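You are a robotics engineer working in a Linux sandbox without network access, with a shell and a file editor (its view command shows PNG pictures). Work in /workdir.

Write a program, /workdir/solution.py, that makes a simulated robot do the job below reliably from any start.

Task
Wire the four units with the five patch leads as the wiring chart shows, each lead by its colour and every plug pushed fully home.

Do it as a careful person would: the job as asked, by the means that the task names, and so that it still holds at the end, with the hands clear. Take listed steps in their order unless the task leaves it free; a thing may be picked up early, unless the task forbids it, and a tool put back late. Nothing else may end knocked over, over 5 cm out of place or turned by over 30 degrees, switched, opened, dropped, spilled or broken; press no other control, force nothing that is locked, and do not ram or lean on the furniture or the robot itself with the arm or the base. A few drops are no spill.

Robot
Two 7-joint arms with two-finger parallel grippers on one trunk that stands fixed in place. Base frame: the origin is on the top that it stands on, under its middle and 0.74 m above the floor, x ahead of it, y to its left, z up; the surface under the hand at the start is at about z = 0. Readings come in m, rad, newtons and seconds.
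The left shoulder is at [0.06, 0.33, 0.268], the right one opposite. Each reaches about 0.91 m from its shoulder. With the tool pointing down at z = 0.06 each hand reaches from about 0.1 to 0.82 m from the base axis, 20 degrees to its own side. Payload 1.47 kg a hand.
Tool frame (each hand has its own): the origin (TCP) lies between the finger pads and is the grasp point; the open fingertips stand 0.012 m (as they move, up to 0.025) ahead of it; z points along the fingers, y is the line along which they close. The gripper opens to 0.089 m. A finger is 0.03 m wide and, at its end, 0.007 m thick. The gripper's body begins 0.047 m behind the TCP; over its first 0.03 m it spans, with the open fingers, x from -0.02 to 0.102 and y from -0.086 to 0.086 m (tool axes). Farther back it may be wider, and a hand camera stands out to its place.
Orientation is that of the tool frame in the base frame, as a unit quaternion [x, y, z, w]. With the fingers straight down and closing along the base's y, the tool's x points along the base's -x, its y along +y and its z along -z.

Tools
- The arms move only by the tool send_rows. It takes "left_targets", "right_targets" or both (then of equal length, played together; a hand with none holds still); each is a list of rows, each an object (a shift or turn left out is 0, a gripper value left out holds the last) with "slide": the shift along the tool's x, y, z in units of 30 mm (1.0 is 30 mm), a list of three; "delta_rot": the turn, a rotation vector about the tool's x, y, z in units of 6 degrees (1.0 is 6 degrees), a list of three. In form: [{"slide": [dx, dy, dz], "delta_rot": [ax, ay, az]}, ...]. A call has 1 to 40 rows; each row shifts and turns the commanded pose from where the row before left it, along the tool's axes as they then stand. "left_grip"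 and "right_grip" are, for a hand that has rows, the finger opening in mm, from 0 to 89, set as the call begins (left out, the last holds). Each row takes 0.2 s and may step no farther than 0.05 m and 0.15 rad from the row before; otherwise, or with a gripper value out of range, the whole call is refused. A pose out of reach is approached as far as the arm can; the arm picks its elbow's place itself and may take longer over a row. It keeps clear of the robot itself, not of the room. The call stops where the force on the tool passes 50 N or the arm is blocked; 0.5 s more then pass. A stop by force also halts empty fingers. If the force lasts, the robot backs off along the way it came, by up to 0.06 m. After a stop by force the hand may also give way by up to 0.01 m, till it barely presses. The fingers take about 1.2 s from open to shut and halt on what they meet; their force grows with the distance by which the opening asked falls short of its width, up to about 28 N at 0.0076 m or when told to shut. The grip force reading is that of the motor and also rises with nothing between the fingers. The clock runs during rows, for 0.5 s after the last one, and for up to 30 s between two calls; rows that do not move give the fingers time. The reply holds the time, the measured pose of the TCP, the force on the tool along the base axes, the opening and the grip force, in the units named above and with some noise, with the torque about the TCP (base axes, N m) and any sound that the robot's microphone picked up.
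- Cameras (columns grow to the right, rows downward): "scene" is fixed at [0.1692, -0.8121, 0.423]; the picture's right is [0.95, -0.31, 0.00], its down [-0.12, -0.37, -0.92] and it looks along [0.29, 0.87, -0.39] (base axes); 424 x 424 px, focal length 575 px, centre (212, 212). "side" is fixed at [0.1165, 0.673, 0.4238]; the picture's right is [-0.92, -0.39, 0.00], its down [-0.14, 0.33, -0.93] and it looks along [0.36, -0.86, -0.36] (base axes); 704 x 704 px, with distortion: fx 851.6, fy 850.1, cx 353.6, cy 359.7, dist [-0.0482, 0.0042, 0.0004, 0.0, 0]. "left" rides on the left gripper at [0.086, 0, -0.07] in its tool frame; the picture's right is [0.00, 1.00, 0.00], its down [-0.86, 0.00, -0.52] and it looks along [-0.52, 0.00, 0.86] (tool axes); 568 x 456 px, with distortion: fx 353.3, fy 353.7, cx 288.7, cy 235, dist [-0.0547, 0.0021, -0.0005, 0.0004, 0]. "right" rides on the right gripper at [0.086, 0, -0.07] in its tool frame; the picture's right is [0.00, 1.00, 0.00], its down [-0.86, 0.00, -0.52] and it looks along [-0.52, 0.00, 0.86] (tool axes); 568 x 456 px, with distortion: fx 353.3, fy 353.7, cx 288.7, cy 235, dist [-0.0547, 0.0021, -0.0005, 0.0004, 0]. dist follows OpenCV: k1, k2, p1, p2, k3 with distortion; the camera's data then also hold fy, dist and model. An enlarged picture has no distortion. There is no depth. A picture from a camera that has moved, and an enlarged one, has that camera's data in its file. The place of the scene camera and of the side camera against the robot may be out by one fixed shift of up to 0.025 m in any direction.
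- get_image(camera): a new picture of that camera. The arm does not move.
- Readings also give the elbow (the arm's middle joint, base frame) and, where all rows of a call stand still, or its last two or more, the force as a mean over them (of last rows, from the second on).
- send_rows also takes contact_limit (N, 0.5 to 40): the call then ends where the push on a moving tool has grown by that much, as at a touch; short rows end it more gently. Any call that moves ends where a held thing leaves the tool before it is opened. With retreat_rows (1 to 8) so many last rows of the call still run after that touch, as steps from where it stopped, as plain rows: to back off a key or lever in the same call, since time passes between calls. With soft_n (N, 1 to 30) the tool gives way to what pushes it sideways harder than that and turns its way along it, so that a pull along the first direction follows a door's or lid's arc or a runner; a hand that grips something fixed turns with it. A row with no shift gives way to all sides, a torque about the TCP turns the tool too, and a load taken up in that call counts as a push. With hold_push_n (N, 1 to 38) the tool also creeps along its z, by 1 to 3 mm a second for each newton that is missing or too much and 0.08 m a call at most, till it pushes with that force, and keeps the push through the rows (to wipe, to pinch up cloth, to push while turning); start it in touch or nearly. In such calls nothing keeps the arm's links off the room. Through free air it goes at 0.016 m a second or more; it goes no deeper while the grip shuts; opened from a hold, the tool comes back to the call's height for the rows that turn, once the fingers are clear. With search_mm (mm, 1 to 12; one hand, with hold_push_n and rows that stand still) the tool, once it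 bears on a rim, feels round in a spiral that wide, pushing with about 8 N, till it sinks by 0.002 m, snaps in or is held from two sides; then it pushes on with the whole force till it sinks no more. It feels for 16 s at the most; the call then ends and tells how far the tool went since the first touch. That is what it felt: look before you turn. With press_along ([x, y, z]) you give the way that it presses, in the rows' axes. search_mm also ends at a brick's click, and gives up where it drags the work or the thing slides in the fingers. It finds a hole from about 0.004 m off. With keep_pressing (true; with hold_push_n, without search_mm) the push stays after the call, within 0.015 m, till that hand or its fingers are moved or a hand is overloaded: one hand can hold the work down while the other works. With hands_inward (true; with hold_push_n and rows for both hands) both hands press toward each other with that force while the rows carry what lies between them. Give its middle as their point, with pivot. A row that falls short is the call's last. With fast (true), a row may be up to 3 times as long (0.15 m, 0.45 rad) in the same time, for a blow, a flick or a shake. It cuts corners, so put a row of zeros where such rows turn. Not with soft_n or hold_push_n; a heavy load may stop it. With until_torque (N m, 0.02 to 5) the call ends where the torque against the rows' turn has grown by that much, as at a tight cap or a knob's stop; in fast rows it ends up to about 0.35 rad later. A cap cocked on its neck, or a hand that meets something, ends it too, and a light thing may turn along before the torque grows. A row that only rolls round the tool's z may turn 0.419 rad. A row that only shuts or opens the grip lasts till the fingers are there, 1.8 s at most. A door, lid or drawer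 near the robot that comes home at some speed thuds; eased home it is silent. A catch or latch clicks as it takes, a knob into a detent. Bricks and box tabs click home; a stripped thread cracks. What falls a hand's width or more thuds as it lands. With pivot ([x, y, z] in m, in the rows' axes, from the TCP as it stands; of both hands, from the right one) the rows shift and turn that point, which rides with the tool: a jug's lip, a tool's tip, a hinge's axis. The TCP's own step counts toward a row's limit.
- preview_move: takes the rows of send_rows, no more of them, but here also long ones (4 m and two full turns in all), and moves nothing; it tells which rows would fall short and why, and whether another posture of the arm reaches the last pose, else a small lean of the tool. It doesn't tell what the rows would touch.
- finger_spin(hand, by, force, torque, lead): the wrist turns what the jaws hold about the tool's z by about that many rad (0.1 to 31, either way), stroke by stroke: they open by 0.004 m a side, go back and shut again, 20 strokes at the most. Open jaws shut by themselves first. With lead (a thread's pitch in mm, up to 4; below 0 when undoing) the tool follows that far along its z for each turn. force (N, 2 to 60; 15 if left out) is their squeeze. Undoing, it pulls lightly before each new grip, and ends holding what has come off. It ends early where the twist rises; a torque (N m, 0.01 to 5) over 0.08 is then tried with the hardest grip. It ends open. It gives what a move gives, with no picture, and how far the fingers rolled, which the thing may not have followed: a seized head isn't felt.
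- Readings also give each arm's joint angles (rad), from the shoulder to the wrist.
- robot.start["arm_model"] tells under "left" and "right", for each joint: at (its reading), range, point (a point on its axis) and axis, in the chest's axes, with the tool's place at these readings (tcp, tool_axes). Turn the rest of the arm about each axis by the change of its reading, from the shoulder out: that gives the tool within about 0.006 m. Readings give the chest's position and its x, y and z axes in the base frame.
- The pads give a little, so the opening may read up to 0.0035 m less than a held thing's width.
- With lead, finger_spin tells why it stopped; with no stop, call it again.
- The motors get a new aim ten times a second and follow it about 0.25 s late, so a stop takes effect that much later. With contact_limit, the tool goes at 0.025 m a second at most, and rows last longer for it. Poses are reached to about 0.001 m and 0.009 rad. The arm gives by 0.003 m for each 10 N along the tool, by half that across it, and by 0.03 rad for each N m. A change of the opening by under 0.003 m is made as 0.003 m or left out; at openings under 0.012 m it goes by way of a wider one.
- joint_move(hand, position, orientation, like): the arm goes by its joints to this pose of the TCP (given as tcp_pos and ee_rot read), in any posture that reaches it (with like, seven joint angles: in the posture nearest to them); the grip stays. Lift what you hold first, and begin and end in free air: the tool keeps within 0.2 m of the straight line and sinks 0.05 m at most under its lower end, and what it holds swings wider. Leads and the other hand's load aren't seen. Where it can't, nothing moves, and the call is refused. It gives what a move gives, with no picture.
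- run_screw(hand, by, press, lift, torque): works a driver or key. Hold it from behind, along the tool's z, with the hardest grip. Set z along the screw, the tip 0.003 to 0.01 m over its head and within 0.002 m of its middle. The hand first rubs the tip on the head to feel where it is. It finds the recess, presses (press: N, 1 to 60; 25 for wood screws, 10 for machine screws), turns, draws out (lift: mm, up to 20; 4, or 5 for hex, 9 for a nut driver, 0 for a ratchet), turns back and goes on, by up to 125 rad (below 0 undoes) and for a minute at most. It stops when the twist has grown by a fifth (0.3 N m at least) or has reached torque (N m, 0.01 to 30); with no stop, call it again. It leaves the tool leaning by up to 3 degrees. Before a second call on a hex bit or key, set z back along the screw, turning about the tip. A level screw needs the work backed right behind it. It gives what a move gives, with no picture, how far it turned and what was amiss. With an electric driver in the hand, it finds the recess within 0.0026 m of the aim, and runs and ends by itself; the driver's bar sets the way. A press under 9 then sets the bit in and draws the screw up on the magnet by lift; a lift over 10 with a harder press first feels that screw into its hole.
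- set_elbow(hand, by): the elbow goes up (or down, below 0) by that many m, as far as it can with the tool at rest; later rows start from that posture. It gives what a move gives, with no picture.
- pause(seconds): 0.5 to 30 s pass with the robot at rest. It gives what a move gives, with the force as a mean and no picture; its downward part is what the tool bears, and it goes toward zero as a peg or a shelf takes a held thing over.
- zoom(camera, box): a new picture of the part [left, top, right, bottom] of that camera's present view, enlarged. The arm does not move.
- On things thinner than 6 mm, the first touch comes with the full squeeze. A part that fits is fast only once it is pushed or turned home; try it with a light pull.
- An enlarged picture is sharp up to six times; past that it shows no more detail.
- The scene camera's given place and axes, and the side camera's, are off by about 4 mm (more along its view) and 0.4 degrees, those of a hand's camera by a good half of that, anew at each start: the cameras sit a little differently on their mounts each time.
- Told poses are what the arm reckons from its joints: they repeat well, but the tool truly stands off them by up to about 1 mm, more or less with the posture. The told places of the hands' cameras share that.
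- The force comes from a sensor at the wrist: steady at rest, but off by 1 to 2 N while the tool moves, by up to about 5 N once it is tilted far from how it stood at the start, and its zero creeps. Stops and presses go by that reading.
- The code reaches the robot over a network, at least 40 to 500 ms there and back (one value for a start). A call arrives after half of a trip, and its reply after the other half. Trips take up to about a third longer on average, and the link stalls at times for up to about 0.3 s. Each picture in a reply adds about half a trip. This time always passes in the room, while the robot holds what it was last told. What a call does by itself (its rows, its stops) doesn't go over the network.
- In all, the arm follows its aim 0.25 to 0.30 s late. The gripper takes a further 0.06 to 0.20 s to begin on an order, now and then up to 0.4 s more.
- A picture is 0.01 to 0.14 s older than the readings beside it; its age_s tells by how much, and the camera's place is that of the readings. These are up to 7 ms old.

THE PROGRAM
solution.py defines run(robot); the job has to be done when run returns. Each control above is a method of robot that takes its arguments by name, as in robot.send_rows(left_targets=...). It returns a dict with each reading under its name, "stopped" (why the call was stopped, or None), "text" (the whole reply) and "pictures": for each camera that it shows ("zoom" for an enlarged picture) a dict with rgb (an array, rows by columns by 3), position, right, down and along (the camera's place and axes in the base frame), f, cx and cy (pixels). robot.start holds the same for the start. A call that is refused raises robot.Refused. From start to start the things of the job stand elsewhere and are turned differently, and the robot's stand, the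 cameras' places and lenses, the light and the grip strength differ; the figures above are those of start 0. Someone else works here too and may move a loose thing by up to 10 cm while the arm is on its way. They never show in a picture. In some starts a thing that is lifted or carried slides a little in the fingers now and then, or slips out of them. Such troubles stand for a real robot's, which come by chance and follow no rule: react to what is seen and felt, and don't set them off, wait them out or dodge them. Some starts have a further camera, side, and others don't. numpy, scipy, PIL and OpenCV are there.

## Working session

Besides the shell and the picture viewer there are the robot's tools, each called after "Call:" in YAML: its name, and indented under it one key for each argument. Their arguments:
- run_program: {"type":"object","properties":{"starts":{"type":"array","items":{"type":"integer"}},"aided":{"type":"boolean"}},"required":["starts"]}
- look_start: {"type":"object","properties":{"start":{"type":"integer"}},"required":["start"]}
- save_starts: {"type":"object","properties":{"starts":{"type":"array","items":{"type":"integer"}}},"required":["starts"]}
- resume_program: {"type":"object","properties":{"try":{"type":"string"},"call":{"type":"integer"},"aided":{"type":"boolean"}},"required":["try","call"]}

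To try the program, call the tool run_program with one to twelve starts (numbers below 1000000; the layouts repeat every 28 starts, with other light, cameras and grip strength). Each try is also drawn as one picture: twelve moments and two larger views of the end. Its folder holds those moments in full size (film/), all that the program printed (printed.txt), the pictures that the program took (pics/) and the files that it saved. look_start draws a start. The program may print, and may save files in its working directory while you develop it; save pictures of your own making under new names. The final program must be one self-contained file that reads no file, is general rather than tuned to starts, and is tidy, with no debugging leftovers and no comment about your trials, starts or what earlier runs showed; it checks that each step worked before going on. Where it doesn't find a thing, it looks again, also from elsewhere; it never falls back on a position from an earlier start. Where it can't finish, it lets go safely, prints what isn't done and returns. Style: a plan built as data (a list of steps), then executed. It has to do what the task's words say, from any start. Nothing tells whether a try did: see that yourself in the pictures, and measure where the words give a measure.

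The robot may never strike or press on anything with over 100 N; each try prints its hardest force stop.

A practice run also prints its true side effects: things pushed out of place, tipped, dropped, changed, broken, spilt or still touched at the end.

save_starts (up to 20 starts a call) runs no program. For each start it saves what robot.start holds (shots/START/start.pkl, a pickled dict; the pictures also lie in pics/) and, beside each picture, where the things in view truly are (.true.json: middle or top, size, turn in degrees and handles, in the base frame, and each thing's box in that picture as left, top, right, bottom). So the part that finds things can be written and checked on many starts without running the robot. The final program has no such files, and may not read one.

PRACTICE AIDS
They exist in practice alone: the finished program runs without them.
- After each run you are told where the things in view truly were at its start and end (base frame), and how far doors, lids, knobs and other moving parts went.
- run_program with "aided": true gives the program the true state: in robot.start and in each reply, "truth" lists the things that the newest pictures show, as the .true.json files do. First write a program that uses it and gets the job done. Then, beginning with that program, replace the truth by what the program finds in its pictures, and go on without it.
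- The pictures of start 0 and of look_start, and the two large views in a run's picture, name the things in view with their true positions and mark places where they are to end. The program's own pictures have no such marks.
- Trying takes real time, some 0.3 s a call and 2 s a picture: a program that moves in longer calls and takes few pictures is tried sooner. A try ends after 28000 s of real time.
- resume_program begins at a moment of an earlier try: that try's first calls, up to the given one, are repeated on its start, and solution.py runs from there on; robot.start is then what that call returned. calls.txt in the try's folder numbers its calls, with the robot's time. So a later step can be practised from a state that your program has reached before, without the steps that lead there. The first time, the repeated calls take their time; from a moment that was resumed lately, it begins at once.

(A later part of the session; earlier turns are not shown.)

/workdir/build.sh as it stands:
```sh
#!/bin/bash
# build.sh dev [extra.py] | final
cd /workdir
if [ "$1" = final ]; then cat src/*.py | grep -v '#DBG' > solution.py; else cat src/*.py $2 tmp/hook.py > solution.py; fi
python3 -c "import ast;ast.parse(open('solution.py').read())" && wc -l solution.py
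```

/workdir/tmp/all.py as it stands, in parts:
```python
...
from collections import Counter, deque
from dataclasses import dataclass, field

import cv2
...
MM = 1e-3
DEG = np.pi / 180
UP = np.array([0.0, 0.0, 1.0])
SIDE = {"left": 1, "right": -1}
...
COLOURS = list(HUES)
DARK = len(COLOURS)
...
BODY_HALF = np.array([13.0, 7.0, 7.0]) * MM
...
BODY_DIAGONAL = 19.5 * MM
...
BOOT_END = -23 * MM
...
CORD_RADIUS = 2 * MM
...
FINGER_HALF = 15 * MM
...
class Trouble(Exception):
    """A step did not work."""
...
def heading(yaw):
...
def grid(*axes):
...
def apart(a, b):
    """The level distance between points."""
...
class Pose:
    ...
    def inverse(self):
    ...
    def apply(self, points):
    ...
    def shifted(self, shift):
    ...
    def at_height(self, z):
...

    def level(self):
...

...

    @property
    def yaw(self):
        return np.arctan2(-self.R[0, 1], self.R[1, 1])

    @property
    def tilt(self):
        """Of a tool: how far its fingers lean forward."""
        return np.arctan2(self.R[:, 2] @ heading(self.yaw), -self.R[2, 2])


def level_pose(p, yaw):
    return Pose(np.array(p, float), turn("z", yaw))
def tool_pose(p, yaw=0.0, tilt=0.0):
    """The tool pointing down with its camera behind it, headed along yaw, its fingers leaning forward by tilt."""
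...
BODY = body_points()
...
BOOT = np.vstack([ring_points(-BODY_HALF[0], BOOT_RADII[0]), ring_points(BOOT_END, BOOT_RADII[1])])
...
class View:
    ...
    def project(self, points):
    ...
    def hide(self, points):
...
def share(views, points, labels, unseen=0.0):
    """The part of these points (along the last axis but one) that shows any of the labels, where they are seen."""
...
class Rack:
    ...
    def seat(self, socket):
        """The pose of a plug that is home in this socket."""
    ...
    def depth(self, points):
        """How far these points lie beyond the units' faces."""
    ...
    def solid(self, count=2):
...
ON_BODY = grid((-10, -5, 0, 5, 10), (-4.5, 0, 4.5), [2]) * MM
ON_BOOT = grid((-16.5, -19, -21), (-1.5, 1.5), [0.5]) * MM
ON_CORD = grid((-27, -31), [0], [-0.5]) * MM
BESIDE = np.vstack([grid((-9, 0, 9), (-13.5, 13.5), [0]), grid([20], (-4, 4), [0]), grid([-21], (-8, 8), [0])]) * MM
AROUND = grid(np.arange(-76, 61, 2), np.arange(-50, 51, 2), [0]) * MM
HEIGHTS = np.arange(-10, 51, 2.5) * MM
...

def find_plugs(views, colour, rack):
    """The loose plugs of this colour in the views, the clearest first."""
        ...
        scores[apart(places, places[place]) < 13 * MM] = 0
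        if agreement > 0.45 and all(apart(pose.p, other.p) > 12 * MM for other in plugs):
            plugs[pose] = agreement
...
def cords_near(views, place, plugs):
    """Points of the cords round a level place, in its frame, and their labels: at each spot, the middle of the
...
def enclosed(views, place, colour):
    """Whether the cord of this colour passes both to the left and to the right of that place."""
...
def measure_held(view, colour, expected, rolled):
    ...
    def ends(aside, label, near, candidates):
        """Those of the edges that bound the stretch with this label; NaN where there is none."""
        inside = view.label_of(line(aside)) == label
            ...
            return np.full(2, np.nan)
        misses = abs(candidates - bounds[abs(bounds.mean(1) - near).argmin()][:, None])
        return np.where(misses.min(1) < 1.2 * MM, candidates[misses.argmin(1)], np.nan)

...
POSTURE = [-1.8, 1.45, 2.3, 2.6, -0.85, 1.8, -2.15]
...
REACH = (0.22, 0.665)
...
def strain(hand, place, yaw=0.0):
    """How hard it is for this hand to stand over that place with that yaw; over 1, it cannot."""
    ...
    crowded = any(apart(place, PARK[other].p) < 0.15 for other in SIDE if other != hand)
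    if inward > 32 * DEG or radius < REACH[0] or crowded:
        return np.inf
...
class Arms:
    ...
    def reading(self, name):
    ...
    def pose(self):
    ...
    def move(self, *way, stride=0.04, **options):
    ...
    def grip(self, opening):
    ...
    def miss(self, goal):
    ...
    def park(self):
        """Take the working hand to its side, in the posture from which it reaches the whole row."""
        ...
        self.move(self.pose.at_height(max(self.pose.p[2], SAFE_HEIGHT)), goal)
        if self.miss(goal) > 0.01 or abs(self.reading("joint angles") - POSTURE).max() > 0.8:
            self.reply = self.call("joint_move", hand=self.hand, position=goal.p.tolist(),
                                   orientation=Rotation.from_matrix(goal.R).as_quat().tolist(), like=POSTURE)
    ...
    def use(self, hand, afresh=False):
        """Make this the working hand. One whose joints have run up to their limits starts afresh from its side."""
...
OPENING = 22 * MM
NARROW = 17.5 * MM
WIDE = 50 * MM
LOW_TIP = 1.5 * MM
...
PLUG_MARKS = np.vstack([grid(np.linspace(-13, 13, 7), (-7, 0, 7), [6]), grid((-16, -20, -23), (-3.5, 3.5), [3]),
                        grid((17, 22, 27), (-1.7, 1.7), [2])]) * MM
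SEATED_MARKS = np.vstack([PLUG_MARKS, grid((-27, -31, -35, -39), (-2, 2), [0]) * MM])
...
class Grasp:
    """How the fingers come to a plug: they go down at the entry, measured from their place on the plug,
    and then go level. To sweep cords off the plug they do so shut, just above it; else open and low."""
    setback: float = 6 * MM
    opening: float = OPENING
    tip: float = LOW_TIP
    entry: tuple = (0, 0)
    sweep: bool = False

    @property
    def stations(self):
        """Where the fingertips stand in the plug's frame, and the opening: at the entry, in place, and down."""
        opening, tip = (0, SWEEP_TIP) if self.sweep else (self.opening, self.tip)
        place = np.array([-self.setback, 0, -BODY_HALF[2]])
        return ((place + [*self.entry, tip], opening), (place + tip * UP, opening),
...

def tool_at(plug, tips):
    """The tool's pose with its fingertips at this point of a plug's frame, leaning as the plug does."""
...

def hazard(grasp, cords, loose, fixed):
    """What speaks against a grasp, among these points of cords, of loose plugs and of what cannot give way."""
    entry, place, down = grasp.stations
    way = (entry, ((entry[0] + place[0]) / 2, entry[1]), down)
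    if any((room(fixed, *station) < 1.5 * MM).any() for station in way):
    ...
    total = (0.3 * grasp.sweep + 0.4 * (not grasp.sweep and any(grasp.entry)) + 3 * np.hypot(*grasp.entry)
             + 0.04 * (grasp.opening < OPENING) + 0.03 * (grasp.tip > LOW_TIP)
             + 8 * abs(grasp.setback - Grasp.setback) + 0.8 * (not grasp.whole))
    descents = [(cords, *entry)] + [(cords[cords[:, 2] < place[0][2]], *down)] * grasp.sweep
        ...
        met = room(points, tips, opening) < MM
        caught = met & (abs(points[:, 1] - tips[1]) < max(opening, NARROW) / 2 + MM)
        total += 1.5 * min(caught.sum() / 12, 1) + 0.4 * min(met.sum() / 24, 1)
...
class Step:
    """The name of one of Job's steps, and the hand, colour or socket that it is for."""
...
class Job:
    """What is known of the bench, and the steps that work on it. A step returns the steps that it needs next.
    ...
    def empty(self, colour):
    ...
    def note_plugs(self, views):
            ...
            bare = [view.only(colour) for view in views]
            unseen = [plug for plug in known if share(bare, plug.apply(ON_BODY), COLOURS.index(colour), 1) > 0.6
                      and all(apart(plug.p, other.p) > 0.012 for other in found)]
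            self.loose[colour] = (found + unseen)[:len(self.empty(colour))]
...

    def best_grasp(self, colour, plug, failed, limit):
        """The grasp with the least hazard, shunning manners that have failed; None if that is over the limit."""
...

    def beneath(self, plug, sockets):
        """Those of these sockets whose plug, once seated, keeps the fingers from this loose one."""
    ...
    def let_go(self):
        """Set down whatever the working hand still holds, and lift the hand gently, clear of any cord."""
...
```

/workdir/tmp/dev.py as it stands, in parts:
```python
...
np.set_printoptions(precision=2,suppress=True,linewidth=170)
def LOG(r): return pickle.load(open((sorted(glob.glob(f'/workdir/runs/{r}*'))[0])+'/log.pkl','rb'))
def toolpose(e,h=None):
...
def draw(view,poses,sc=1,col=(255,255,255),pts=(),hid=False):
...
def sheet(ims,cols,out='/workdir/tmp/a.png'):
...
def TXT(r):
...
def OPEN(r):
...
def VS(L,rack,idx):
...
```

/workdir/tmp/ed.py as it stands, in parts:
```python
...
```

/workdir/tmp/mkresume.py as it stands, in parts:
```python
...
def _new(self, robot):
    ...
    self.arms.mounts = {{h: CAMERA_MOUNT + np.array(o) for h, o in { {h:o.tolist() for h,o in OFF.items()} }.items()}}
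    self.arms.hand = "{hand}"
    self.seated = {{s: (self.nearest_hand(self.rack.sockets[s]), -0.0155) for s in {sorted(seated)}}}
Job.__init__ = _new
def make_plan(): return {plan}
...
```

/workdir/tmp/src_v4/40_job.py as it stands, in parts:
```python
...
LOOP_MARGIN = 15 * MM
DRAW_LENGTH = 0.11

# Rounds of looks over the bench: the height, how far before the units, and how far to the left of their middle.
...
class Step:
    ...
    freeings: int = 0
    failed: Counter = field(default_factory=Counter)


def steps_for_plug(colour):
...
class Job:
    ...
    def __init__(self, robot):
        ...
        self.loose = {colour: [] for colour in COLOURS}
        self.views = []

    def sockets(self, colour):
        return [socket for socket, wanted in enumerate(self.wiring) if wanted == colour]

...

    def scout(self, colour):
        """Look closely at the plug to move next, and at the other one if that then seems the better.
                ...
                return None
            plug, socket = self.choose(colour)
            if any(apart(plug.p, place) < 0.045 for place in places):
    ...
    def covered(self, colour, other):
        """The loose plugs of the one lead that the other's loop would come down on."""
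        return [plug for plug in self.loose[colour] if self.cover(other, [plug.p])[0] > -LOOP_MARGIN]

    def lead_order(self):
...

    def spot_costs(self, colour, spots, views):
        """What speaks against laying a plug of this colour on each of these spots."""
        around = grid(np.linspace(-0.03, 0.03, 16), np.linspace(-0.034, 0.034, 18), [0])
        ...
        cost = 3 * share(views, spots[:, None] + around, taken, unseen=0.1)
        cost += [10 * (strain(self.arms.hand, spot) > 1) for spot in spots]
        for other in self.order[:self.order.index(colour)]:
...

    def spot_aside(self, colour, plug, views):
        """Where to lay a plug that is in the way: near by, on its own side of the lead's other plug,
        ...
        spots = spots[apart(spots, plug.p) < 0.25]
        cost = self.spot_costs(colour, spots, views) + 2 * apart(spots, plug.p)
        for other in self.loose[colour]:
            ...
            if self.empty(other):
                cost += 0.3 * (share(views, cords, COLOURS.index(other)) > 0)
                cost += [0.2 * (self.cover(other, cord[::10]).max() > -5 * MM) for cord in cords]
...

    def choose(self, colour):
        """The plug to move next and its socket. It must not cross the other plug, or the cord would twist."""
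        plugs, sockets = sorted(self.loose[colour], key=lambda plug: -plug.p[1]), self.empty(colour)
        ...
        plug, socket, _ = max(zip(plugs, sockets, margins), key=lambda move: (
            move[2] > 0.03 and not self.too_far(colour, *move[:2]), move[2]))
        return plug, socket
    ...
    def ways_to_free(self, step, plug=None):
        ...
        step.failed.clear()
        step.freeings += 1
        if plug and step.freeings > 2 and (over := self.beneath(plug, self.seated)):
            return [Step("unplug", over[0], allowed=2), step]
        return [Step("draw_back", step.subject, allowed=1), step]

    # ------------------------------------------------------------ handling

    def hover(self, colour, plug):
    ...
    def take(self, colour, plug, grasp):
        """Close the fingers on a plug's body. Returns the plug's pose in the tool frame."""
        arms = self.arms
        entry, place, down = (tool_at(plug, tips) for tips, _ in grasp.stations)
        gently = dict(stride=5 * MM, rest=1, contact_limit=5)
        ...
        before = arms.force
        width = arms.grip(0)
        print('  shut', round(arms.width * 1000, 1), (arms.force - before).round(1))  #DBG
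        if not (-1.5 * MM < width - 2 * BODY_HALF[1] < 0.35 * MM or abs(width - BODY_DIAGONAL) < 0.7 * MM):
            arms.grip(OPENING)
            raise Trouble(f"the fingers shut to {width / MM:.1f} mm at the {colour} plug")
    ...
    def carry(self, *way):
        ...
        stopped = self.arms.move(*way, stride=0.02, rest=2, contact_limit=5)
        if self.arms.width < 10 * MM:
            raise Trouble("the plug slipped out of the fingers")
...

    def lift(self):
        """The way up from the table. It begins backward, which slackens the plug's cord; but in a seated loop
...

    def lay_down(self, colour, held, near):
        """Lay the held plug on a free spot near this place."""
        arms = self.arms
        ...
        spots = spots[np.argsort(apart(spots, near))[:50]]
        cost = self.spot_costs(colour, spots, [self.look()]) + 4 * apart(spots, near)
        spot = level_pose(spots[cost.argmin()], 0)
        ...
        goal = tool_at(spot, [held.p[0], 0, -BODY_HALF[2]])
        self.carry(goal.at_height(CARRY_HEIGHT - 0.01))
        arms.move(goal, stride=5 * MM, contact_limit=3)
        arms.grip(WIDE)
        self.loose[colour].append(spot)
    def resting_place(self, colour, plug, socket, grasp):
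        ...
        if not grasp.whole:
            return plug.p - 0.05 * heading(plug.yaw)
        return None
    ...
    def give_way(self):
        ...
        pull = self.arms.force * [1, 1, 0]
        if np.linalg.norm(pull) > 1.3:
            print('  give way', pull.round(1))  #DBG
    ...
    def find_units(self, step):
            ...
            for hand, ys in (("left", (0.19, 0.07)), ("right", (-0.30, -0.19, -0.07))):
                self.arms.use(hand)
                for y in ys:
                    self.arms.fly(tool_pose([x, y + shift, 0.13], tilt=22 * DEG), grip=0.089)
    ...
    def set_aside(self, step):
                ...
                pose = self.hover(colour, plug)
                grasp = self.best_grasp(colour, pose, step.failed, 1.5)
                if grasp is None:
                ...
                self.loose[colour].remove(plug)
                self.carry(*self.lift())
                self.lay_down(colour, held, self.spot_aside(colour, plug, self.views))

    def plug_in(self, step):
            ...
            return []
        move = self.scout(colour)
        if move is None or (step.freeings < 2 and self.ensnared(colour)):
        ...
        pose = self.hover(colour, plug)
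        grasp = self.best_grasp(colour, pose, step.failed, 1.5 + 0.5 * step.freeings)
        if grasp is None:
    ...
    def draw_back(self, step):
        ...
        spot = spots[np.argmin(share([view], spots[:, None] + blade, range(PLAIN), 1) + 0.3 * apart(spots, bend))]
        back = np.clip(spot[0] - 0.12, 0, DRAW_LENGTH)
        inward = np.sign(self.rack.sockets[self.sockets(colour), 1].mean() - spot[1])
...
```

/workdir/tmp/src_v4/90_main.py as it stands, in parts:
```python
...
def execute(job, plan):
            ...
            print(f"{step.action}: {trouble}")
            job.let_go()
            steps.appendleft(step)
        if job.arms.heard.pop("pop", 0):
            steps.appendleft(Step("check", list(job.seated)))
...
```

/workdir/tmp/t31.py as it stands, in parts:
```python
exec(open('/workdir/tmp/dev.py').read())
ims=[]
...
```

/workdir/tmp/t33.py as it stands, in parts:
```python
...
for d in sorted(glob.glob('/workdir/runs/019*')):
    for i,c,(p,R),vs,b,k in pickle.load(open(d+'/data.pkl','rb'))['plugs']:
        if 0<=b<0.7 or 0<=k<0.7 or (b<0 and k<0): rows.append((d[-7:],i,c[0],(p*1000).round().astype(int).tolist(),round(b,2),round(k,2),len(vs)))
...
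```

```bash
cd /workdir && cat > tmp/e1.py <<'E'
exec(open('tmp/ed.py').read())
# --- finding
sub(F,'AROUND = grid(np.arange(-76, 61, 2),','AROUND = grid(np.arange(-120, 61, 2),')
sub(F,'''def find_plugs(views, colour, rack):''','''def has_tail(views, colour, plug, unseen):
    """Whether the views show a boot or a cord behind this plug, as they don't behind other things of its colour."""
    boot, cord = share(views, plug.apply(ON_BOOT), DARK, unseen), share(views, plug.apply(ON_CORD), COLOURS.index(colour))
    return max(boot, cord) > 0.4


def find_plugs(views, colour, rack):''')
sub(F,'''        if agreement > 0.45 and all(apart(pose.p, other.p) > 12 * MM for other in plugs):''',
'''        new = all(apart(pose.p, other.p) > 12 * MM for other in plugs)
        if new and agreement > 0.45 and has_tail(views, colour, pose, 0):''')
sub(F,'''        """Those of the edges that bound the stretch with this label; NaN where there is none."""''',
'''        """The bounds of the stretch with this label, set on the edges near them; NaN if there is no such stretch."""''')
sub(F,'''        misses = abs(candidates - bounds[abs(bounds.mean(1) - near).argmin()][:, None])
        return np.where(misses.min(1) < 1.2 * MM, candidates[misses.argmin(1)], np.nan)''',
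'''        bounds = bounds[abs(bounds.mean(1) - near).argmin()]
        misses = abs(candidates - bounds[:, None])
        return np.where(misses.min(1) < 1.2 * MM, candidates[misses.argmin(1)], bounds)''')
sub(J,'''            unseen = [plug for plug in known if share(bare, plug.apply(ON_BODY), COLOURS.index(colour), 1) > 0.6
                      and all(apart(plug.p, other.p) > 0.012 for other in found)]''',
'''            unseen = [plug for plug in known if share(bare, plug.apply(ON_BODY), COLOURS.index(colour), 1) > 0.6
                      and has_tail(bare, colour, plug, 1) and all(apart(plug.p, other.p) > 0.012 for other in found)]''')
# --- reach
sub(A,'''    if inward > 32 * DEG or radius < REACH[0] or crowded:''','''    at_trunk = apart(place, 0.1 * heading(yaw)) < 0.06
    if inward > 32 * DEG or radius < REACH[0] or crowded or at_trunk:''')
# --- grasps
sub(G,'''WIDE = 50 * MM''','''SLIT = 12.5 * MM
WIDE = 50 * MM''')
sub(G,'''    entry: tuple = (0, 0)
    sweep: bool = False
''','''    entry: tuple = (0, 0)
    sweep: bool = False
    aside: float = 0.0
    barred: bool = False
''')
sub(G,'''    and then go level. To sweep cords off the plug they do so shut, just above it; else open and low."""''',
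'''    and then go level. To sweep cords off the plug they do so shut, just above it; else open and low.
    Far enough back they take the cord, which may lie aside. barred: another cord crosses behind them."""''')
sub(G,'place = np.array([-self.setback, 0, -BODY_HALF[2]])','place = np.array([-self.setback, self.aside, -BODY_HALF[2]])')
sub(G,'''    @property
    def manner(self):
        return self.sweep, *np.sign(self.entry)


def all_grasps():
''','''    @property
    def by_cord(self):
        return self.setback > FINGER_HALF - BOOT_END

    @property
    def manner(self):
        return self.by_cord and self.setback, self.sweep, *np.sign(self.entry)


def body_grasps():
''')
sub(G,'''def tool_at(plug, tips):''','''def trail(points):
    """From points of a lead in its plug's frame: how far aside the cord lies, as a function of x."""
    def aside(x, bend):
        return bend * np.minimum(x - BOOT_END, 0) ** 2

    x, y, _ = points[points[:, 0] > -0.1].T
    bend = max(np.linspace(-8, 8, 81), key=lambda each: (abs(y - aside(x, each)) < 2.5 * MM).sum() - abs(each))
    return partial(aside, bend=bend)


def possible_grasps(own, others, height):
    """The grasps on a plug at this height and on its cord, among these points of its own cord and of others."""
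    aside = trail(own)
    crossings = others[abs(others[:, 1] - aside(others[:, 0])) < 5 * MM, 0]
    grasps = body_grasps()
    for setback, opening in itertools.product(np.array([44, 56, 68, 80]) * MM, (NARROW, SLIT)):
        pinched = (abs(own[:, 0] + setback) < FINGER_HALF) & (abs(own[:, 1] - aside(-setback)) < 4 * MM)
        if pinched.sum() > 15:
            grasps.append(Grasp(setback, opening, LOW_TIP + BODY_HALF[2] - height, aside=aside(-setback)))
    return [replace(grasp, barred=(abs(crossings + grasp.setback + 0.04) < 0.03).sum() > 2) for grasp in grasps]


def tool_at(plug, tips):''')
sub(G,'''def hazard(grasp, cords, loose, fixed):
    """What speaks against a grasp, among these points of cords, of loose plugs and of what cannot give way."""
    entry, place, down = grasp.stations
''','''def hazard(grasp, own, others, loose, fixed):
    """What speaks against a grasp, among these points of the lead's own cord, of other cords,
    of loose plugs and of what cannot give way."""
    entry, place, down = grasp.stations
    cords = np.vstack([own[abs(own[:, 1] - grasp.aside) > min(grasp.opening / 2 - MM, BODY_HALF[1])], others])
''')
sub(G,'''             + 0.04 * (grasp.opening < OPENING) + 0.03 * (grasp.tip > LOW_TIP)
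             + 8 * abs(grasp.setback - Grasp.setback) + 0.8 * (not grasp.whole))''',
'''             + 9 * (OPENING - grasp.opening) + 0.03 * (grasp.tip > LOW_TIP)
             + 8 * min(abs(grasp.setback - Grasp.setback), 0.02) + 2 * grasp.setback * grasp.by_cord)''')
sub(G,"caught = met & (abs(points[:, 1] - tips[1]) < max(opening, NARROW) / 2 + MM)","caught = met & (abs(points[:, 1] - tips[1]) < (opening or NARROW) / 2 + MM)")
sub(V,'from dataclasses import dataclass, field\n','from dataclasses import dataclass, field, replace\nfrom functools import partial\n')
s=open(J).read(); a=s.index('    def best_grasp'); b=s.index('    def beneath')
s=s[:a]+'''    def best_grasp(self, colour, plug, failed, limit, to_plug_in):
        """The grasp with the least hazard, shunning manners that have failed; None if that is over the limit.
        A plug that is only to be laid elsewhere must not be taken back over a cord that crosses its own."""
        plugs = [(name, each) for name, known in self.loose.items() for each in known]
        cords, labels = cords_near(self.views, plug.level(), plugs)
        own, others = cords[labels == COLOURS.index(colour)], cords[labels != COLOURS.index(colour)]
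        units = self.rack.solid(200)
        solids = ([each.apply(PLUG_MARKS) for _, each in plugs if apart(each.p, plug.p) > 8 * MM],
                  [self.rack.seat(socket).apply(SEATED_MARKS) for socket in self.seated] + [units[units[:, 2] > 0]])
        loose, fixed = (plug.level().inverse().apply(np.vstack([np.empty((0, 3)), *points])) for points in solids)
        fixed = fixed[apart(fixed, 0) < 0.14]
        costs = {}
        for grasp in possible_grasps(own, others, plug.p[2]):
            costs[grasp] = hazard(grasp, own, others, loose, fixed) + 0.7 * failed[grasp.manner]
            if not (to_plug_in and grasp.whole):
                costs[grasp] += 0.7 + 0.6 * grasp.barred
            if grasp.by_cord and strain(self.arms.hand, plug.apply([-grasp.setback, 0, 0]), plug.yaw) > 1:
                costs[grasp] = np.inf
        best = min(costs, key=costs.get)
        print('  grasp', [round(x * 1000, 1) for x in (best.setback, best.opening, best.tip)], 'entry', [round(x * 1000) for x in map(float, best.entry)], 'sweep' * best.sweep + 'barred' * int(best.barred) + f' cord {best.aside * 1000:.0f}' * int(best.by_cord), f'{costs[best]:.2f} plain {list(costs.values())[0]:.2f}')  #DBG
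        return best if costs[best] < limit else None

'''+s[b:]
open(J,'w').write(s)
E
python3 tmp/e1.py && cat > tmp/t34.py <<'E'
exec(open('/workdir/tmp/dev.py').read())
ims=[]
for r in sys.argv[1:]:
    r,_,only=r.partition(':'); only=[int(x) for x in only.split(',') if x]
    L,rack=OPEN(r); D=pickle.load(open(glob.glob(f'/workdir/runs/{r}')[0]+'/data.pkl','rb'))
    job=Job(type('R',(),dict(start=L[0][2]))); job.rack=rack
    for i,c,p,vs,loose,seated,g in D['grasps']:
        if only and i not in only: continue
        if not only and g and abs(g[0]-0.006)<0.005 and not any(g[3]) and not g[4] and g[1]>0.02 and g[2]<0.002: continue
        job.loose={k:[Pose(*q) for q in v] for k,v in loose.items()}; job.seated=dict.fromkeys(seated); job.views=VS(L,rack,vs); job.arms.hand=L[i][1]['camera']
        for v in job.views:
            for s in seated:
                for sh in (BODY,BOOT): v.hide(rack.seat(s).apply(sh*1.2))
        P=Pose(*p); print(r[9:],i,c[0],'was',g and (round(g[0]*1000),g[4] or any(g[3])),end=' ')
        n=job.best_grasp(c,P,Counter(),9,True)
        if only and n:
            v=job.views[-1] if not n.by_cord else job.views[-2]; im=draw(v,[P])
            for sd in (-1,1):
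                q=P.level().apply(n.stations[2][0]+np.array([[-15,sd*n.opening*500,0],[15,sd*n.opening*500,0],[15,sd*(n.opening*500+7),0],[-15,sd*(n.opening*500+7),0]])*MM)
                cv2.polylines(im,[v.project(q).round().astype(np.int32)],True,(255,0,255),1)
            u=v.project(P.apply([-0.02,0,0])).astype(int); im=np.pad(im,((150,150),(150,150),(0,0)))[u[1]:u[1]+300,u[0]:u[0]+300]
            im=np.ascontiguousarray(im[::-1,::-1]); cv2.putText(im,f'{r[9:]}:{i}',(5,20),0,0.6,(255,0,255),2); ims.append(im)
if ims: sheet(ims,5)
E
python3 tmp/t34.py 019_start13 019_start15 019_start16 019_start5 019_start10 019_start9 019_start21 019_start26 019_start4 2>&1 | sed 's/np.float64(\([^)]*\))/\1/g' | cut -c1-120
```

```text
13 290 g was None   grasp [80.0, 17.5, 1.5] entry [0, 0]  cord 0 1.06 plain 5.10
13 312 g was (22, False)   grasp [44.0, 17.5, 1.5] entry [0, 0]  cord 0 0.99 plain 3.20
13 320 g was (22, True)   grasp [68.0, 17.5, 1.5] entry [0, 0]  cord 0 1.04 plain 3.27
15 204 y was (10, True)   grasp [6.0, 22.0, 1.5] entry [0, 0] sweep 0.32 plain 0.40
15 235 y was (4, False)   grasp [4.0, 17.5, 5.0] entry [0, 0] barred 0.49 plain 1.90
15 283 g was None   grasp [-20.0, 17.5, 5.0] entry [34, 0]  1.96 plain 3.34
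15 299 g was None   grasp [44.0, 17.5, 1.5] entry [0, 0]  cord 0 1.01 plain 3.20
15 314 g was None   grasp [56.0, 17.5, 1.5] entry [0, 0]  cord 0 1.01 plain 3.20
15 328 g was (-20, True)   grasp [80.0, 17.5, 1.5] entry [0, 0]  cord 0 1.06 plain 3.20
15 383 g was (6, False)   grasp [6.0, 17.5, 1.5] entry [0, 0]  0.09 plain 0.13
16 122 g was (14, False)   grasp [14.0, 17.5, 5.0] entry [0, 0]  0.38 plain 1.77
16 189 g was (6, True)   grasp [6.0, 22.0, 1.5] entry [34, 0]  0.70 plain 4.12
16 197 g was (-10, False)   grasp [6.0, 22.0, 1.5] entry [34, 0]  0.70 plain 3.25
16 221 g was (6, True)   grasp [6.0, 22.0, 1.5] entry [0, 0]  0.00 plain 0.00
16 303 y was (14, False)   grasp [14.0, 17.5, 1.5] entry [0, 0]  0.15 plain 0.28
16 323 y was (4, True)   grasp [4.0, 22.0, 1.5] entry [34, 0] barred 0.53 plain 1.90
16 359 y was (6, True)   grasp [6.0, 22.0, 1.5] entry [0, 0]  0.00 plain 0.00
16 382 b was (14, False)   grasp [14.0, 17.5, 1.5] entry [0, 0]  0.17 plain 1.23
5 146 g was (6, False)   grasp [6.0, 22.0, 5.0] entry [0, 0] barred 0.03 plain 1.87
5 222 y was (4, True)   grasp [4.0, 22.0, 1.5] entry [34, 0] barred 0.68 plain 1.90
5 305 b was None   grasp [44.0, 12.5, 1.5] entry [0, 0] barred cord 0 2.66 plain inf
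5 314 b was None   grasp [44.0, 12.5, 1.5] entry [0, 0] barred cord 0 2.91 plain inf
5 323 b was None   grasp [44.0, 12.5, 1.5] entry [0, 0] barred cord 0 3.28 plain inf
10 51 y was (14, False)   grasp [14.0, 17.5, 1.5] entry [0, 0] barred 0.20 plain 1.41
10 95 o was (6, False)   grasp [6.0, 17.5, 5.0] entry [0, 0] barred 0.47 plain 1.90
10 245 r was (6, True)   grasp [6.0, 22.0, 1.5] entry [34, 0]  0.70 plain 3.20
10 344 y was (6, True)   grasp [6.0, 22.0, 1.5] entry [34, 0] barred 0.50 plain 1.90
10 362 y was (10, True)   grasp [10.0, 22.0, 1.5] entry [34, 0] barred 0.53 plain 1.90
10 372 y was (-20, False)   grasp [6.0, 22.0, 1.5] entry [34, 0] barred 0.50 plain 1.90
10 386 y was None   grasp [6.0, 22.0, 1.5] entry [0, 0] barred 1.90 plain 1.90
10 405 y was (14, True)   grasp [14.0, 17.5, 5.0] entry [0, -12] sweepbarred 1.07 plain 1.90
10 415 y was None   grasp [6.0, 22.0, 1.5] entry [0, 0] barred 1.90 plain 1.90
10 446 y was (6, True)   grasp [6.0, 17.5, 5.0] entry [0, -22] sweep 1.19 plain 1.90
10 456 y was (-20, True)   grasp [6.0, 22.0, 1.5] entry [0, 0] barred 1.90 plain 1.90
10 526 y was (4, True)   grasp [4.0, 17.5, 5.0] entry [34, 0] barred 1.58 plain 1.90
10 545 y was (4, True)   grasp [4.0, 17.5, 5.0] entry [0, 12] sweepbarred 0.59 plain 1.90
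9 117 r was (6, True)   grasp [6.0, 22.0, 1.5] entry [34, 0] barred 0.50 plain 1.90
9 209 b was (6, True)   grasp [6.0, 22.0, 5.0] entry [0, -22] sweepbarred 0.40 plain 1.90
9 511 y was (6, False)   grasp [6.0, 22.0, 5.0] entry [0, 0] barred 0.03 plain 1.90
9 536 y was (6, False)   grasp [6.0, 22.0, 5.0] entry [0, 0] barred 0.03 plain 1.30
9 614 g was (14, False)   grasp [14.0, 22.0, 5.0] entry [0, 0]  0.28 plain 3.33
9 623 g was None   grasp [80.0, 12.5, 1.5] entry [0, 0]  cord 0 1.14 plain 3.35
9 638 g was None   grasp [56.0, 12.5, 1.5] entry [0, 0]  cord 0 1.09 plain 3.32
9 649 g was None   grasp [44.0, 12.5, 1.5] entry [0, 0]  cord 0 1.03 plain 3.33
9 665 g was None   grasp [68.0, 12.5, 1.5] entry [0, 0]  cord 0 1.08 plain 3.33
9 679 g was (6, False)   grasp [80.0, 12.5, 1.5] entry [0, 0]  cord 0 1.12 plain 3.33
9 687 g was None   grasp [6.0, 22.0, 5.0] entry [0, 0]  3.28 plain 3.33
9 699 g was (6, False)   grasp [44.0, 12.5, 1.5] entry [0, 0]  cord 0 1.03 plain 3.33
9 707 g was (6, True)   grasp [80.0, 12.5, 1.5] entry [0, 0]  cord 0 1.12 plain 3.33
21 120 g was None   grasp [80.0, 17.5, 1.5] entry [0, 0]  cord 0 1.08 plain 3.20
21 129 g was None   grasp [80.0, 17.5, 1.5] entry [0, 0]  cord 0 1.09 plain 3.20
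21 142 g was None   grasp [80.0, 17.5, 1.5] entry [0, 0]  cord 1 1.11 plain 3.22
21 151 g was None   grasp [80.0, 17.5, 1.5] entry [0, 0]  cord 0 1.09 plain 3.20
21 164 g was None   grasp [80.0, 17.5, 1.5] entry [0, 0]  cord 0 1.08 plain 3.20
21 173 g was None   grasp [80.0, 17.5, 1.5] entry [0, 0]  cord 0 1.08 plain 3.20
21 186 g was None   grasp [-10.0, 22.0, 1.5] entry [34, 0] barred 2.13 plain 3.20
21 195 g was None   grasp [80.0, 17.5, 1.5] entry [0, 0]  cord 0 1.08 plain 3.20
21 279 g was None   grasp [80.0, 17.5, 1.5] entry [0, 0]  cord 3 1.06 plain 5.10
21 299 g was None   grasp [44.0, 17.5, 1.5] entry [0, 0]  cord 0 0.99 plain 3.20
21 314 g was None   grasp [44.0, 17.5, 1.5] entry [0, 0]  cord 0 0.99 plain 3.20
21 328 g was None   grasp [44.0, 17.5, 1.5] entry [0, 0]  cord 0 0.99 plain 3.20
21 350 g was None   grasp [44.0, 17.5, 1.5] entry [0, 0]  cord 0 1.01 plain 3.20
21 372 g was (6, True)   grasp [56.0, 17.5, 1.5] entry [0, 0]  cord 0 1.01 plain 3.20
21 382 g was (6, True)   grasp [56.0, 17.5, 1.5] entry [0, 0]  cord 0 1.01 plain 3.20
21 409 g was None   grasp [44.0, 17.5, 1.5] entry [0, 0]  cord 0 0.99 plain 3.20
21 423 g was None   grasp [56.0, 17.5, 1.5] entry [0, 0]  cord 0 1.01 plain 3.20
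21 437 g was None   grasp [44.0, 17.5, 1.5] entry [0, 0]  cord 0 0.99 plain 3.20
21 451 g was None   grasp [44.0, 17.5, 1.5] entry [0, 0]  cord 0 1.01 plain 3.20
21 473 g was None   grasp [44.0, 17.5, 1.5] entry [0, 0]  cord 0 0.99 plain 3.20
21 495 g was (6, True)   grasp [44.0, 17.5, 1.5] entry [0, 0]  cord 0 0.99 plain 3.20
21 505 g was (6, True)   grasp [44.0, 17.5, 1.5] entry [0, 0]  cord 0 0.99 plain 3.20
21 532 y was (4, True)   grasp [6.0, 22.0, 1.5] entry [0, 0] sweepbarred 0.30 plain 0.40
21 553 y was (4, True)   grasp [4.0, 22.0, 1.5] entry [34, 0] barred 0.53 plain 1.90
21 686 g was None   grasp [56.0, 17.5, 1.5] entry [0, 0]  cord 0 1.01 plain 3.20
21 702 g was None   grasp [68.0, 17.5, 1.5] entry [0, 0]  cord 0 1.04 plain 3.20
21 716 g was None   grasp [56.0, 17.5, 1.5] entry [0, 0]  cord 0 1.01 plain 3.20
21 730 g was None   grasp [68.0, 17.5, 1.5] entry [0, 0]  cord 0 1.04 plain 3.20
21 744 g was (-20, True)   grasp [80.0, 17.5, 1.5] entry [0, 0]  cord 0 1.06 plain 3.20
21 761 g was None   grasp [44.0, 17.5, 1.5] entry [0, 0]  cord 0 0.99 plain 3.22
21 781 g was (6, True)   grasp [80.0, 17.5, 1.5] entry [0, 0]  cord 0 1.06 plain 3.20
21 791 g was (-10, True)   grasp [44.0, 17.5, 1.5] entry [0, 0]  cord 0 0.99 plain 3.22
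21 800 g was None   grasp [44.0, 17.5, 1.5] entry [0, 0]  cord -0 0.99 plain 3.20
26 121 r was (6, False)   grasp [6.0, 22.0, 5.0] entry [0, 0]  0.03 plain 3.20
26 329 r was (14, False)   grasp [14.0, 22.0, 5.0] entry [0, 0]  0.14 plain 0.66
26 349 y was (6, False)   grasp [6.0, 22.0, 5.0] entry [0, 0]  0.05 plain 0.07
26 369 y was (6, False)   grasp [6.0, 22.0, 5.0] entry [0, 0]  0.60 plain 1.90
26 397 y was (22, False)   grasp [56.0, 17.5, 1.5] entry [0, 0]  cord 0 1.04 plain 3.20
26 434 y was (14, False)   grasp [14.0, 17.5, 1.5] entry [0, 0]  0.10 plain 0.20
4 142 g was (6, False)   grasp [6.0, 22.0, 5.0] entry [0, 0]  0.03 plain 0.03
4 214 r was (6, False)   grasp [6.0, 22.0, 5.0] entry [0, 0]  0.03 plain 0.20
4 278 y was (6, False)   grasp [10.0, 17.5, 5.0] entry [0, 0]  0.37 plain 1.90
```

```bash
cd /workdir && python3 tmp/t34.py 019_start13:290,312 019_start15:283,299,328 019_start21:120,186,279,299 019_start9:623,687,699 019_start26:397 019_start10:386,446 2>&1 >/dev/null
```

```text
(no output)
```

View /workdir/tmp/a.png

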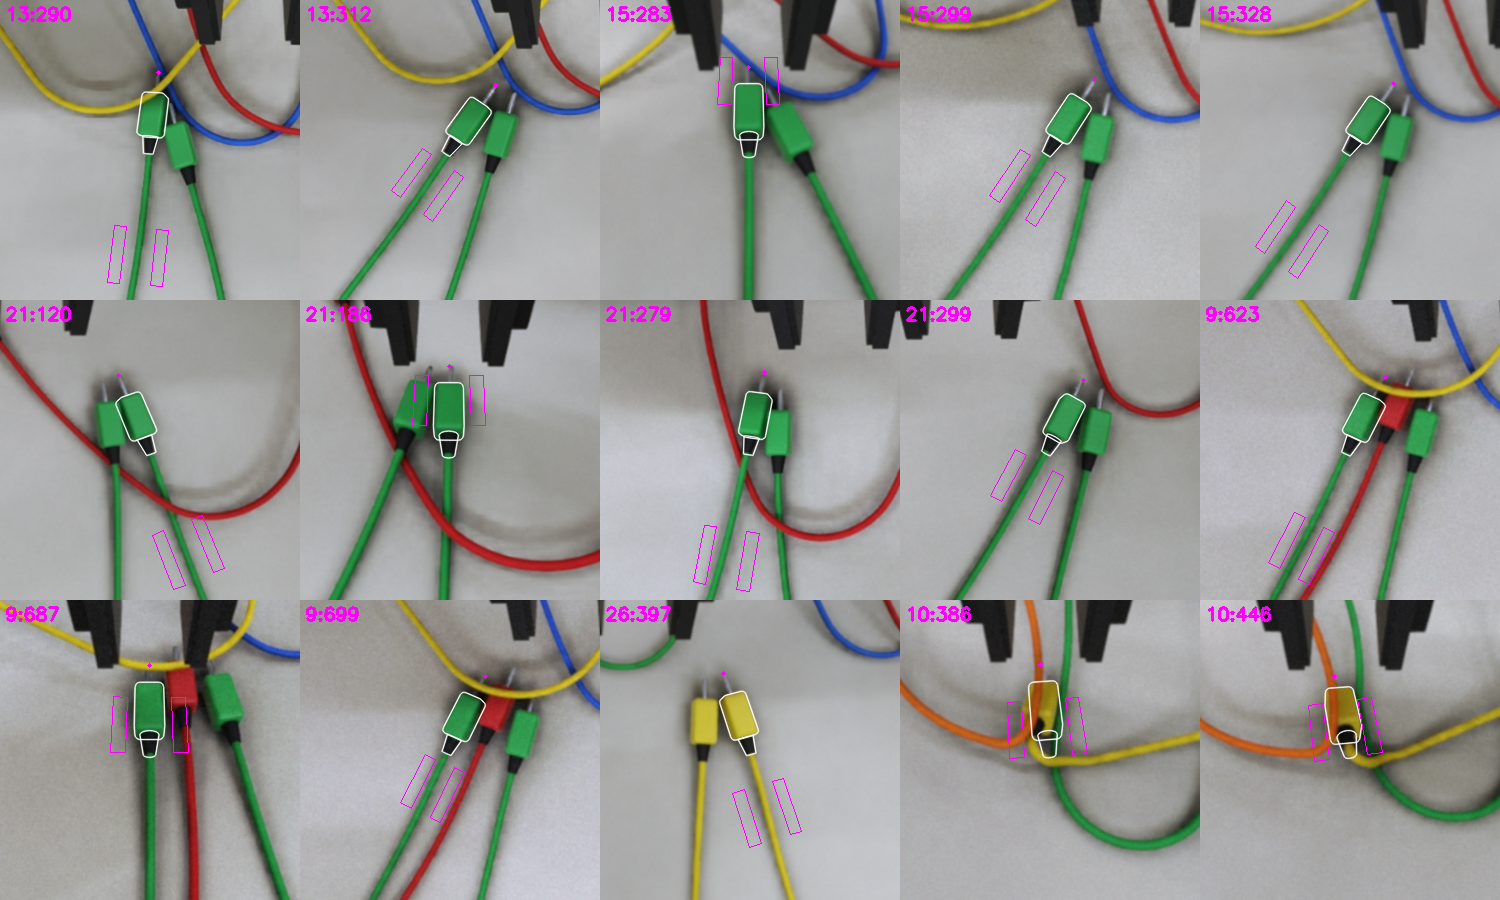

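```bash
cd /workdir && cat > tmp/e2.py <<'E'
exec(open('tmp/ed.py').read())
sub(G,'if pinched.sum() > 15:','if pinched.sum() > 8:')
sub(J,'''    failed: Counter = field(default_factory=Counter)
''','''    failed: Counter = field(default_factory=Counter)
    shunned: list = field(default_factory=list)
''')
sub(J,'''        self.views = []

    def sockets''','''        self.views = []
        self.gripped = 0.0

    def sockets''')
# choosing
sub(J,'''    def scout(self, colour):''','''    def scout(self, colour, shunned):''')
sub(J,'plug, socket = self.choose(colour)','plug, socket = self.choose(colour, shunned)')
sub(J,'move = self.scout(colour)','move = self.scout(colour, step.shunned)')
sub(J,'''    def choose(self, colour):
        """The plug to move next and its socket. It must not cross the other plug, or the cord would twist."""''',
'''    def choose(self, colour, shunned):
        """The plug to move next and its socket. It should not cross the other plug, or the cord would twist;
        but one that still lies where it could not be taken yields to the other."""''')
sub(J,'''            move[2] > 0.03 and not self.too_far(colour, *move[:2]), move[2]))''','''            -sum(apart(move[0].p, place) < 0.015 for place in shunned),
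            move[2] > 0.03 and not self.too_far(colour, *move[:2]), move[2]))''')
sub(J,'''        return [plug for plug in self.loose[colour] if self.cover(other, [plug.p])[0] > -LOOP_MARGIN]''',
'''        return [plug for plug in self.loose[colour]
                if self.cover(other, [plug.p])[0] > -LOOP_MARGIN or self.beneath(plug, self.sockets(other))]''')
sub(J,'''        step.freeings += 1
''','''        step.freeings += 1
        step.shunned += [plug.p] if plug else []
''')
sub(J,'''    def spot_costs(self, colour, spots, views):
        """What speaks against laying a plug of this colour on each of these spots."""''','''    def spot_costs(self, colour, held, spots, views):
        """What speaks against laying the held plug of this colour on each of these spots."""''')
sub(J,'''        cost += [10 * (strain(self.arms.hand, spot) > 1) for spot in spots]''','''        cost += [10 * (strain(self.arms.hand, spot + [held.p[0], 0, 0]) > 1) for spot in spots]''')
sub(J,'''    def spot_aside(self, colour, plug, views):''','''    def spot_aside(self, colour, held, plug):''')
sub(J,'''self.spot_costs(colour, spots, views) + 2''','''self.spot_costs(colour, held, spots, self.views) + 2''')
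sub(J,'''(share(views, cords, COLOURS.index(other)) > 0)''','''(share(self.views, cords, COLOURS.index(other)) > 0)''')
sub(J,'''self.spot_costs(colour, spots, [self.look()])''','''self.spot_costs(colour, held, spots, [self.look()])''')
sub(J,'self.spot_aside(colour, plug, self.views)','self.spot_aside(colour, held, plug)')
# handling
sub(J,'''        """Close the fingers on a plug's body. Returns the plug's pose in the tool frame."""
        arms = self.arms
''','''        """Close the fingers on a plug's body or on its cord. Returns the plug's pose in the tool frame."""
        arms = self.arms
        plug = plug.level() if grasp.by_cord else plug
''')
sub(J,'''        width = arms.grip(0)
''','''        width = self.gripped = arms.grip(0)
''')
sub(J,'''        if not (-1.5 * MM < width - 2 * BODY_HALF[1] < 0.35 * MM or abs(width - BODY_DIAGONAL) < 0.7 * MM):
''','''        if not grasp.holds(width):
''')
sub(G,'''    @property
    def manner(self):''','''    def holds(self, width):
        """Whether fingers that have shut to this width hold what they should, and nothing else."""
        if self.by_cord:
            return 2 * MM < width < 2 * CORD_RADIUS + MM
        return -1.5 * MM < width - 2 * BODY_HALF[1] < 0.35 * MM or abs(width - BODY_DIAGONAL) < 0.7 * MM

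    @property
    def manner(self):''')
sub(J,'if self.arms.width < 10 * MM:','if self.arms.width < 0.6 * self.gripped:')
s=open(J).read(); a=s.index('    def lift(self)'); b=s.index('    def lay_down')
s=s[:a]+'''    def lift(self, grasp):
        """The way up from the table. It begins backward, which slackens the plug's cord and draws the plug from
        under others; but not toward a cord that crosses there, and in a seated loop toward the loop's open end."""
        here, inward = self.arms.pose, heading(self.rack.yaw)
        start = here.shifted(-max(20 * MM, 0.7 * grasp.setback) * (not grasp.barred) * heading(here.yaw))
        if grasp.setback < 15 * MM and any(enclosed(self.views, here.p * [1, 1, 0], other)
                                           for other in COLOURS if not self.empty(other)):
            start = here.shifted(-(self.rack.depth(here.p) + 0.08) * inward)
        up = start.at_height(CARRY_HEIGHT)
        return (here.shifted(6 * MM * UP), start.shifted(12 * MM * UP), up,
                up.shifted(-max(0, self.rack.depth(up.p) + 0.04) * inward))

'''+s[b:]
open(J,'w').write(s)
sub(J,'self.lift()','self.lift(grasp)',n=0)
sub(J,'''        """Lay the held plug on a free spot near this place."""''','''        """Lay the held plug on a free spot near this place. It comes from behind, or its cord would push it on."""''')
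sub(J,'''        self.carry(goal.at_height(CARRY_HEIGHT - 0.01))
''','''        behind = goal.shifted([-0.03 * (strain(arms.hand, goal.p - [0.03, 0, 0]) <= 1), 0, 0.03])
        self.carry(behind.at_height(CARRY_HEIGHT - 0.01))
''')
sub(J,'''        arms.move(goal, stride=5 * MM, contact_limit=3)
        arms.grip(WIDE)''','''        arms.move(behind, goal.shifted(0.01 * UP), goal, stride=5 * MM, contact_limit=3)
        arms.grip(WIDE)''')
sub(J,'''            return plug.p - 0.05 * heading(plug.yaw)''','''            return plug.p - max(0.05, grasp.setback) * (not grasp.barred) * heading(plug.yaw)''')
sub(J,'np.linalg.norm(pull) > 1.3','np.linalg.norm(pull) > 1.8')
sub(J,'''self.best_grasp(colour, pose, step.failed, 1.5)''','''self.best_grasp(colour, pose, step.failed, 1.6, to_plug_in=False)''')
sub(J,'''self.best_grasp(colour, pose, step.failed, 1.5 + 0.5 * step.freeings)''','''self.best_grasp(colour, pose, step.failed, 1.5 + 0.5 * step.freeings, to_plug_in=True)''')
# drawing
s=open(J).read(); a=s.index('        back = np.clip(spot[0] - 0.12'); b=s.index('        arms.use(hand)\n        goal = tool_pose(spot)')
s=s[:a]+'''        hand, shift = self.way_to_draw(colour, spot, view)
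        print('draw', colour, (bend * 1000).round(), (spot * 1000).round(), (shift * 1000).round(), hand)  #DBG
'''+s[b:]
s=s.replace('''    # ------------------------------------------------------------ handling
''','''    def way_to_draw(self, colour, spot, view):
        """The hand and the shift that draw a lead from this spot: far back, and rather toward its sockets."""
        inward = np.sign(self.rack.sockets[self.sockets(colour), 1].mean() - spot[1])
        fixed = [COLOURS.index(self.wiring[socket]) for socket in self.seated if self.wiring[socket] != colour]
        shifts = [length * way for length in (0.11, 0.07) for way in heading(np.arange(90, 271, 15) * DEG)]
        for shift in sorted(shifts, key=lambda each: each[0] - 0.2 * inward * each[1] - np.linalg.norm(each)):
            hand = self.best_hand(*(level_pose(spot + part * shift, 0) for part in (0, 0.5, 1)))
            crossed = share([view], spot + np.linspace(0, 0.6, 40)[:, None] * shift, fixed) > 0
            if hand and not crossed and (spot + shift)[0] > 0.11:
                return hand, shift
        raise Trouble(f"there is no free way to draw the {colour} lead")

    # ------------------------------------------------------------ handling
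''')
s=s.replace('DRAW_LENGTH = 0.11\n','')
open(J,'w').write(s)
E
python3 tmp/e2.py && ./build.sh dev && python3 tmp/t34.py 019_start15:283 019_start21:186 019_start9:687 | sed 's/np.float64(\([^)]*\))/\1/g'; sed -n '/def clear_place/,/def plug_in/p' src/40_job.py
```

```text
1686 solution.py
15 283 g was None   grasp [44.0, 17.5, 1.5] entry [0, 0]  cord 0 0.99 plain 3.34
21 186 g was None   grasp [80.0, 17.5, 1.5] entry [0, 0]  cord 1 1.08 plain 3.20
9 687 g was None   grasp [44.0, 17.5, 1.5] entry [0, 0]  cord 0 1.01 plain 3.33
    def clear_place(self, step):
        """Look where this lead's loop will lie, and have other leads' plugs there set aside."""
        colour = step.subject
        if not self.empty(colour) or not any(self.empty(other) for other in COLOURS if other != colour):
            return []
        middle = self.rack.sockets[self.sockets(colour)].mean(0) - 0.12 * heading(self.rack.yaw)
        self.arms.use(self.nearest_hand(middle))
        self.note_plugs([self.look_down(middle + [0, aside, 0], 0.19, 0.089) for aside in (0.05, -0.05)])
        later = [other for other in self.order[self.order.index(colour) + 1:] if self.covered(other, colour)]
        return [Step("set_aside", (later[0], colour), allowed=2), step] if later else []

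    def set_aside(self, step):
        """Move a plug of the one lead from where the other's loop will lie."""
        colour, other = step.subject
        for plug in self.covered(colour, other)[:1]:
            self.arms.use(self.best_hand(plug) or self.nearest_hand(plug.p))
            self.note_plugs([self.look_down(plug.p - [0.08, 0, 0], 0.22, 0.089), *self.look_closely(plug.p)])
            for plug in sorted(self.covered(colour, other), key=lambda each: apart(each.p, plug.p))[:1]:
                pose = self.hover(colour, plug)
                grasp = self.best_grasp(colour, pose, step.failed, 1.6, to_plug_in=False)
                if grasp is None:
                    raise Trouble(f"the {colour} plug cannot be taken to set it aside")
                step.failed[grasp.manner] += 1
                held = self.take(colour, pose, grasp)
                self.loose[colour].remove(plug)
                self.carry(*self.lift(grasp))
                self.lay_down(colour, held, self.spot_aside(colour, held, plug))

    def plug_in(self, step):
```

```bash
cd /workdir && python3 tmp/calls.py 019_start9 320 326 | cut -c1-220; python3 - <<'E'
import pickle,glob
n=0
for d in sorted(glob.glob('/workdir/runs/01[589]*')):
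    L=pickle.load(open(d+'/rec.pkl','rb'))
    j=[i for i,e in enumerate(L) if e[0]=='joint_move']
    print(d[-11:],len(j),[ (i,L[i-1][2].get('left_joint angles' if L[i][1]['hand']=='left' else 'right_joint angles') if isinstance(L[i-1][2],dict) else 0) for i in j if isinstance(L[i][2],str)][:2], end=' | ')
E
```

```text
320 r 6 grip=89 [ 60 -90 200] F [-0.5 -1.2 -0.5] w 88.8  
322 r 11  [ 215 -302  237] F [-0.4 -1.1 -0.5] w 88.8  
323 joint_move REFUSED it found no way there; nothing moved
324 r 7 grip=22 [ 249 -181  126] F [-0.5 -1.  -0.4] w 22.0  
326 r 5 grip=22 [ 159 -112  125] F [-0.6 -1.  -0.4] w 22.0  
015_start14 2 [] | /015_start2 2 [] | 015_start23 3 [] | 015_start26 2 [] | 018_start10 3 [] | 018_start13 5 [] | 018_start15 2 [] | 018_start22 2 [] | 018_start24 4 [] | 018_start25 2 [] | 018_start26 4 [] | 018_start27 2 [] | /018_start6 3 [] | /018_start7 3 [] | 019_start10 2 [] | 019_start13 5 [] | 019_start15 4 [] | 019_start16 3 [] | 019_start19 4 [] | 019_start21 3 [] | 019_start24 2 [] | 019_start26 3 [] | /019_start4 3 [] | /019_start5 2 [] | /019_start7 3 [] | /019_start9 12 [(323, [-2.133, 1.365, 2.653, 2.759, -0.429, 1.754, -2.304]), (658, [-2.053, 1.428, 2.562, 2.7, -0.588, 1.798, -2.295])] | 
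```

```bash
cd /workdir && cat > tmp/e3.py <<'E'
exec(open('tmp/ed.py').read())
sub(J,'''                    raise Trouble(f"the {colour} plug cannot be taken to set it aside")
''','''                    return [Step("draw_back", colour, allowed=1)]
''')
sub(A,'''        if self.miss(goal) > 0.01 or abs(self.reading("joint angles") - POSTURE).max() > 0.8:
''','''        if self.miss(goal) > 0.01:
            self.move(goal.shifted([0.15, -0.15 * SIDE[self.hand], 0]), goal)
        if self.miss(goal) > 0.01 or abs(self.reading("joint angles") - POSTURE).max() > 0.8:
''')
sub(M,'''    job.let_go()
    job.arms.park()
''','''    execute(job, [Step("retire")])
''')
s=open(J).read()
s+='''
    def retire(self, step):
        self.let_go()
        self.arms.park()
'''
open(J,'w').write(s)
sub('tmp/mkresume.py','''    self.arms.hand = "{hand}"
''','''    self.arms.hand = "{hand}"
    self.order = {tuple(re.search(r'order (.*?) [0-9]',TXT(r))[1].split())}
''')
E
python3 tmp/e3.py && python3 tmp/mkresume.py 019_start13 284 'steps_for_plug("green")*2' && ./build.sh dev tmp/extra.py
```

```text
{0, 1, 3, 5, 6, 7, 8, 9} left
1703 solution.py
```

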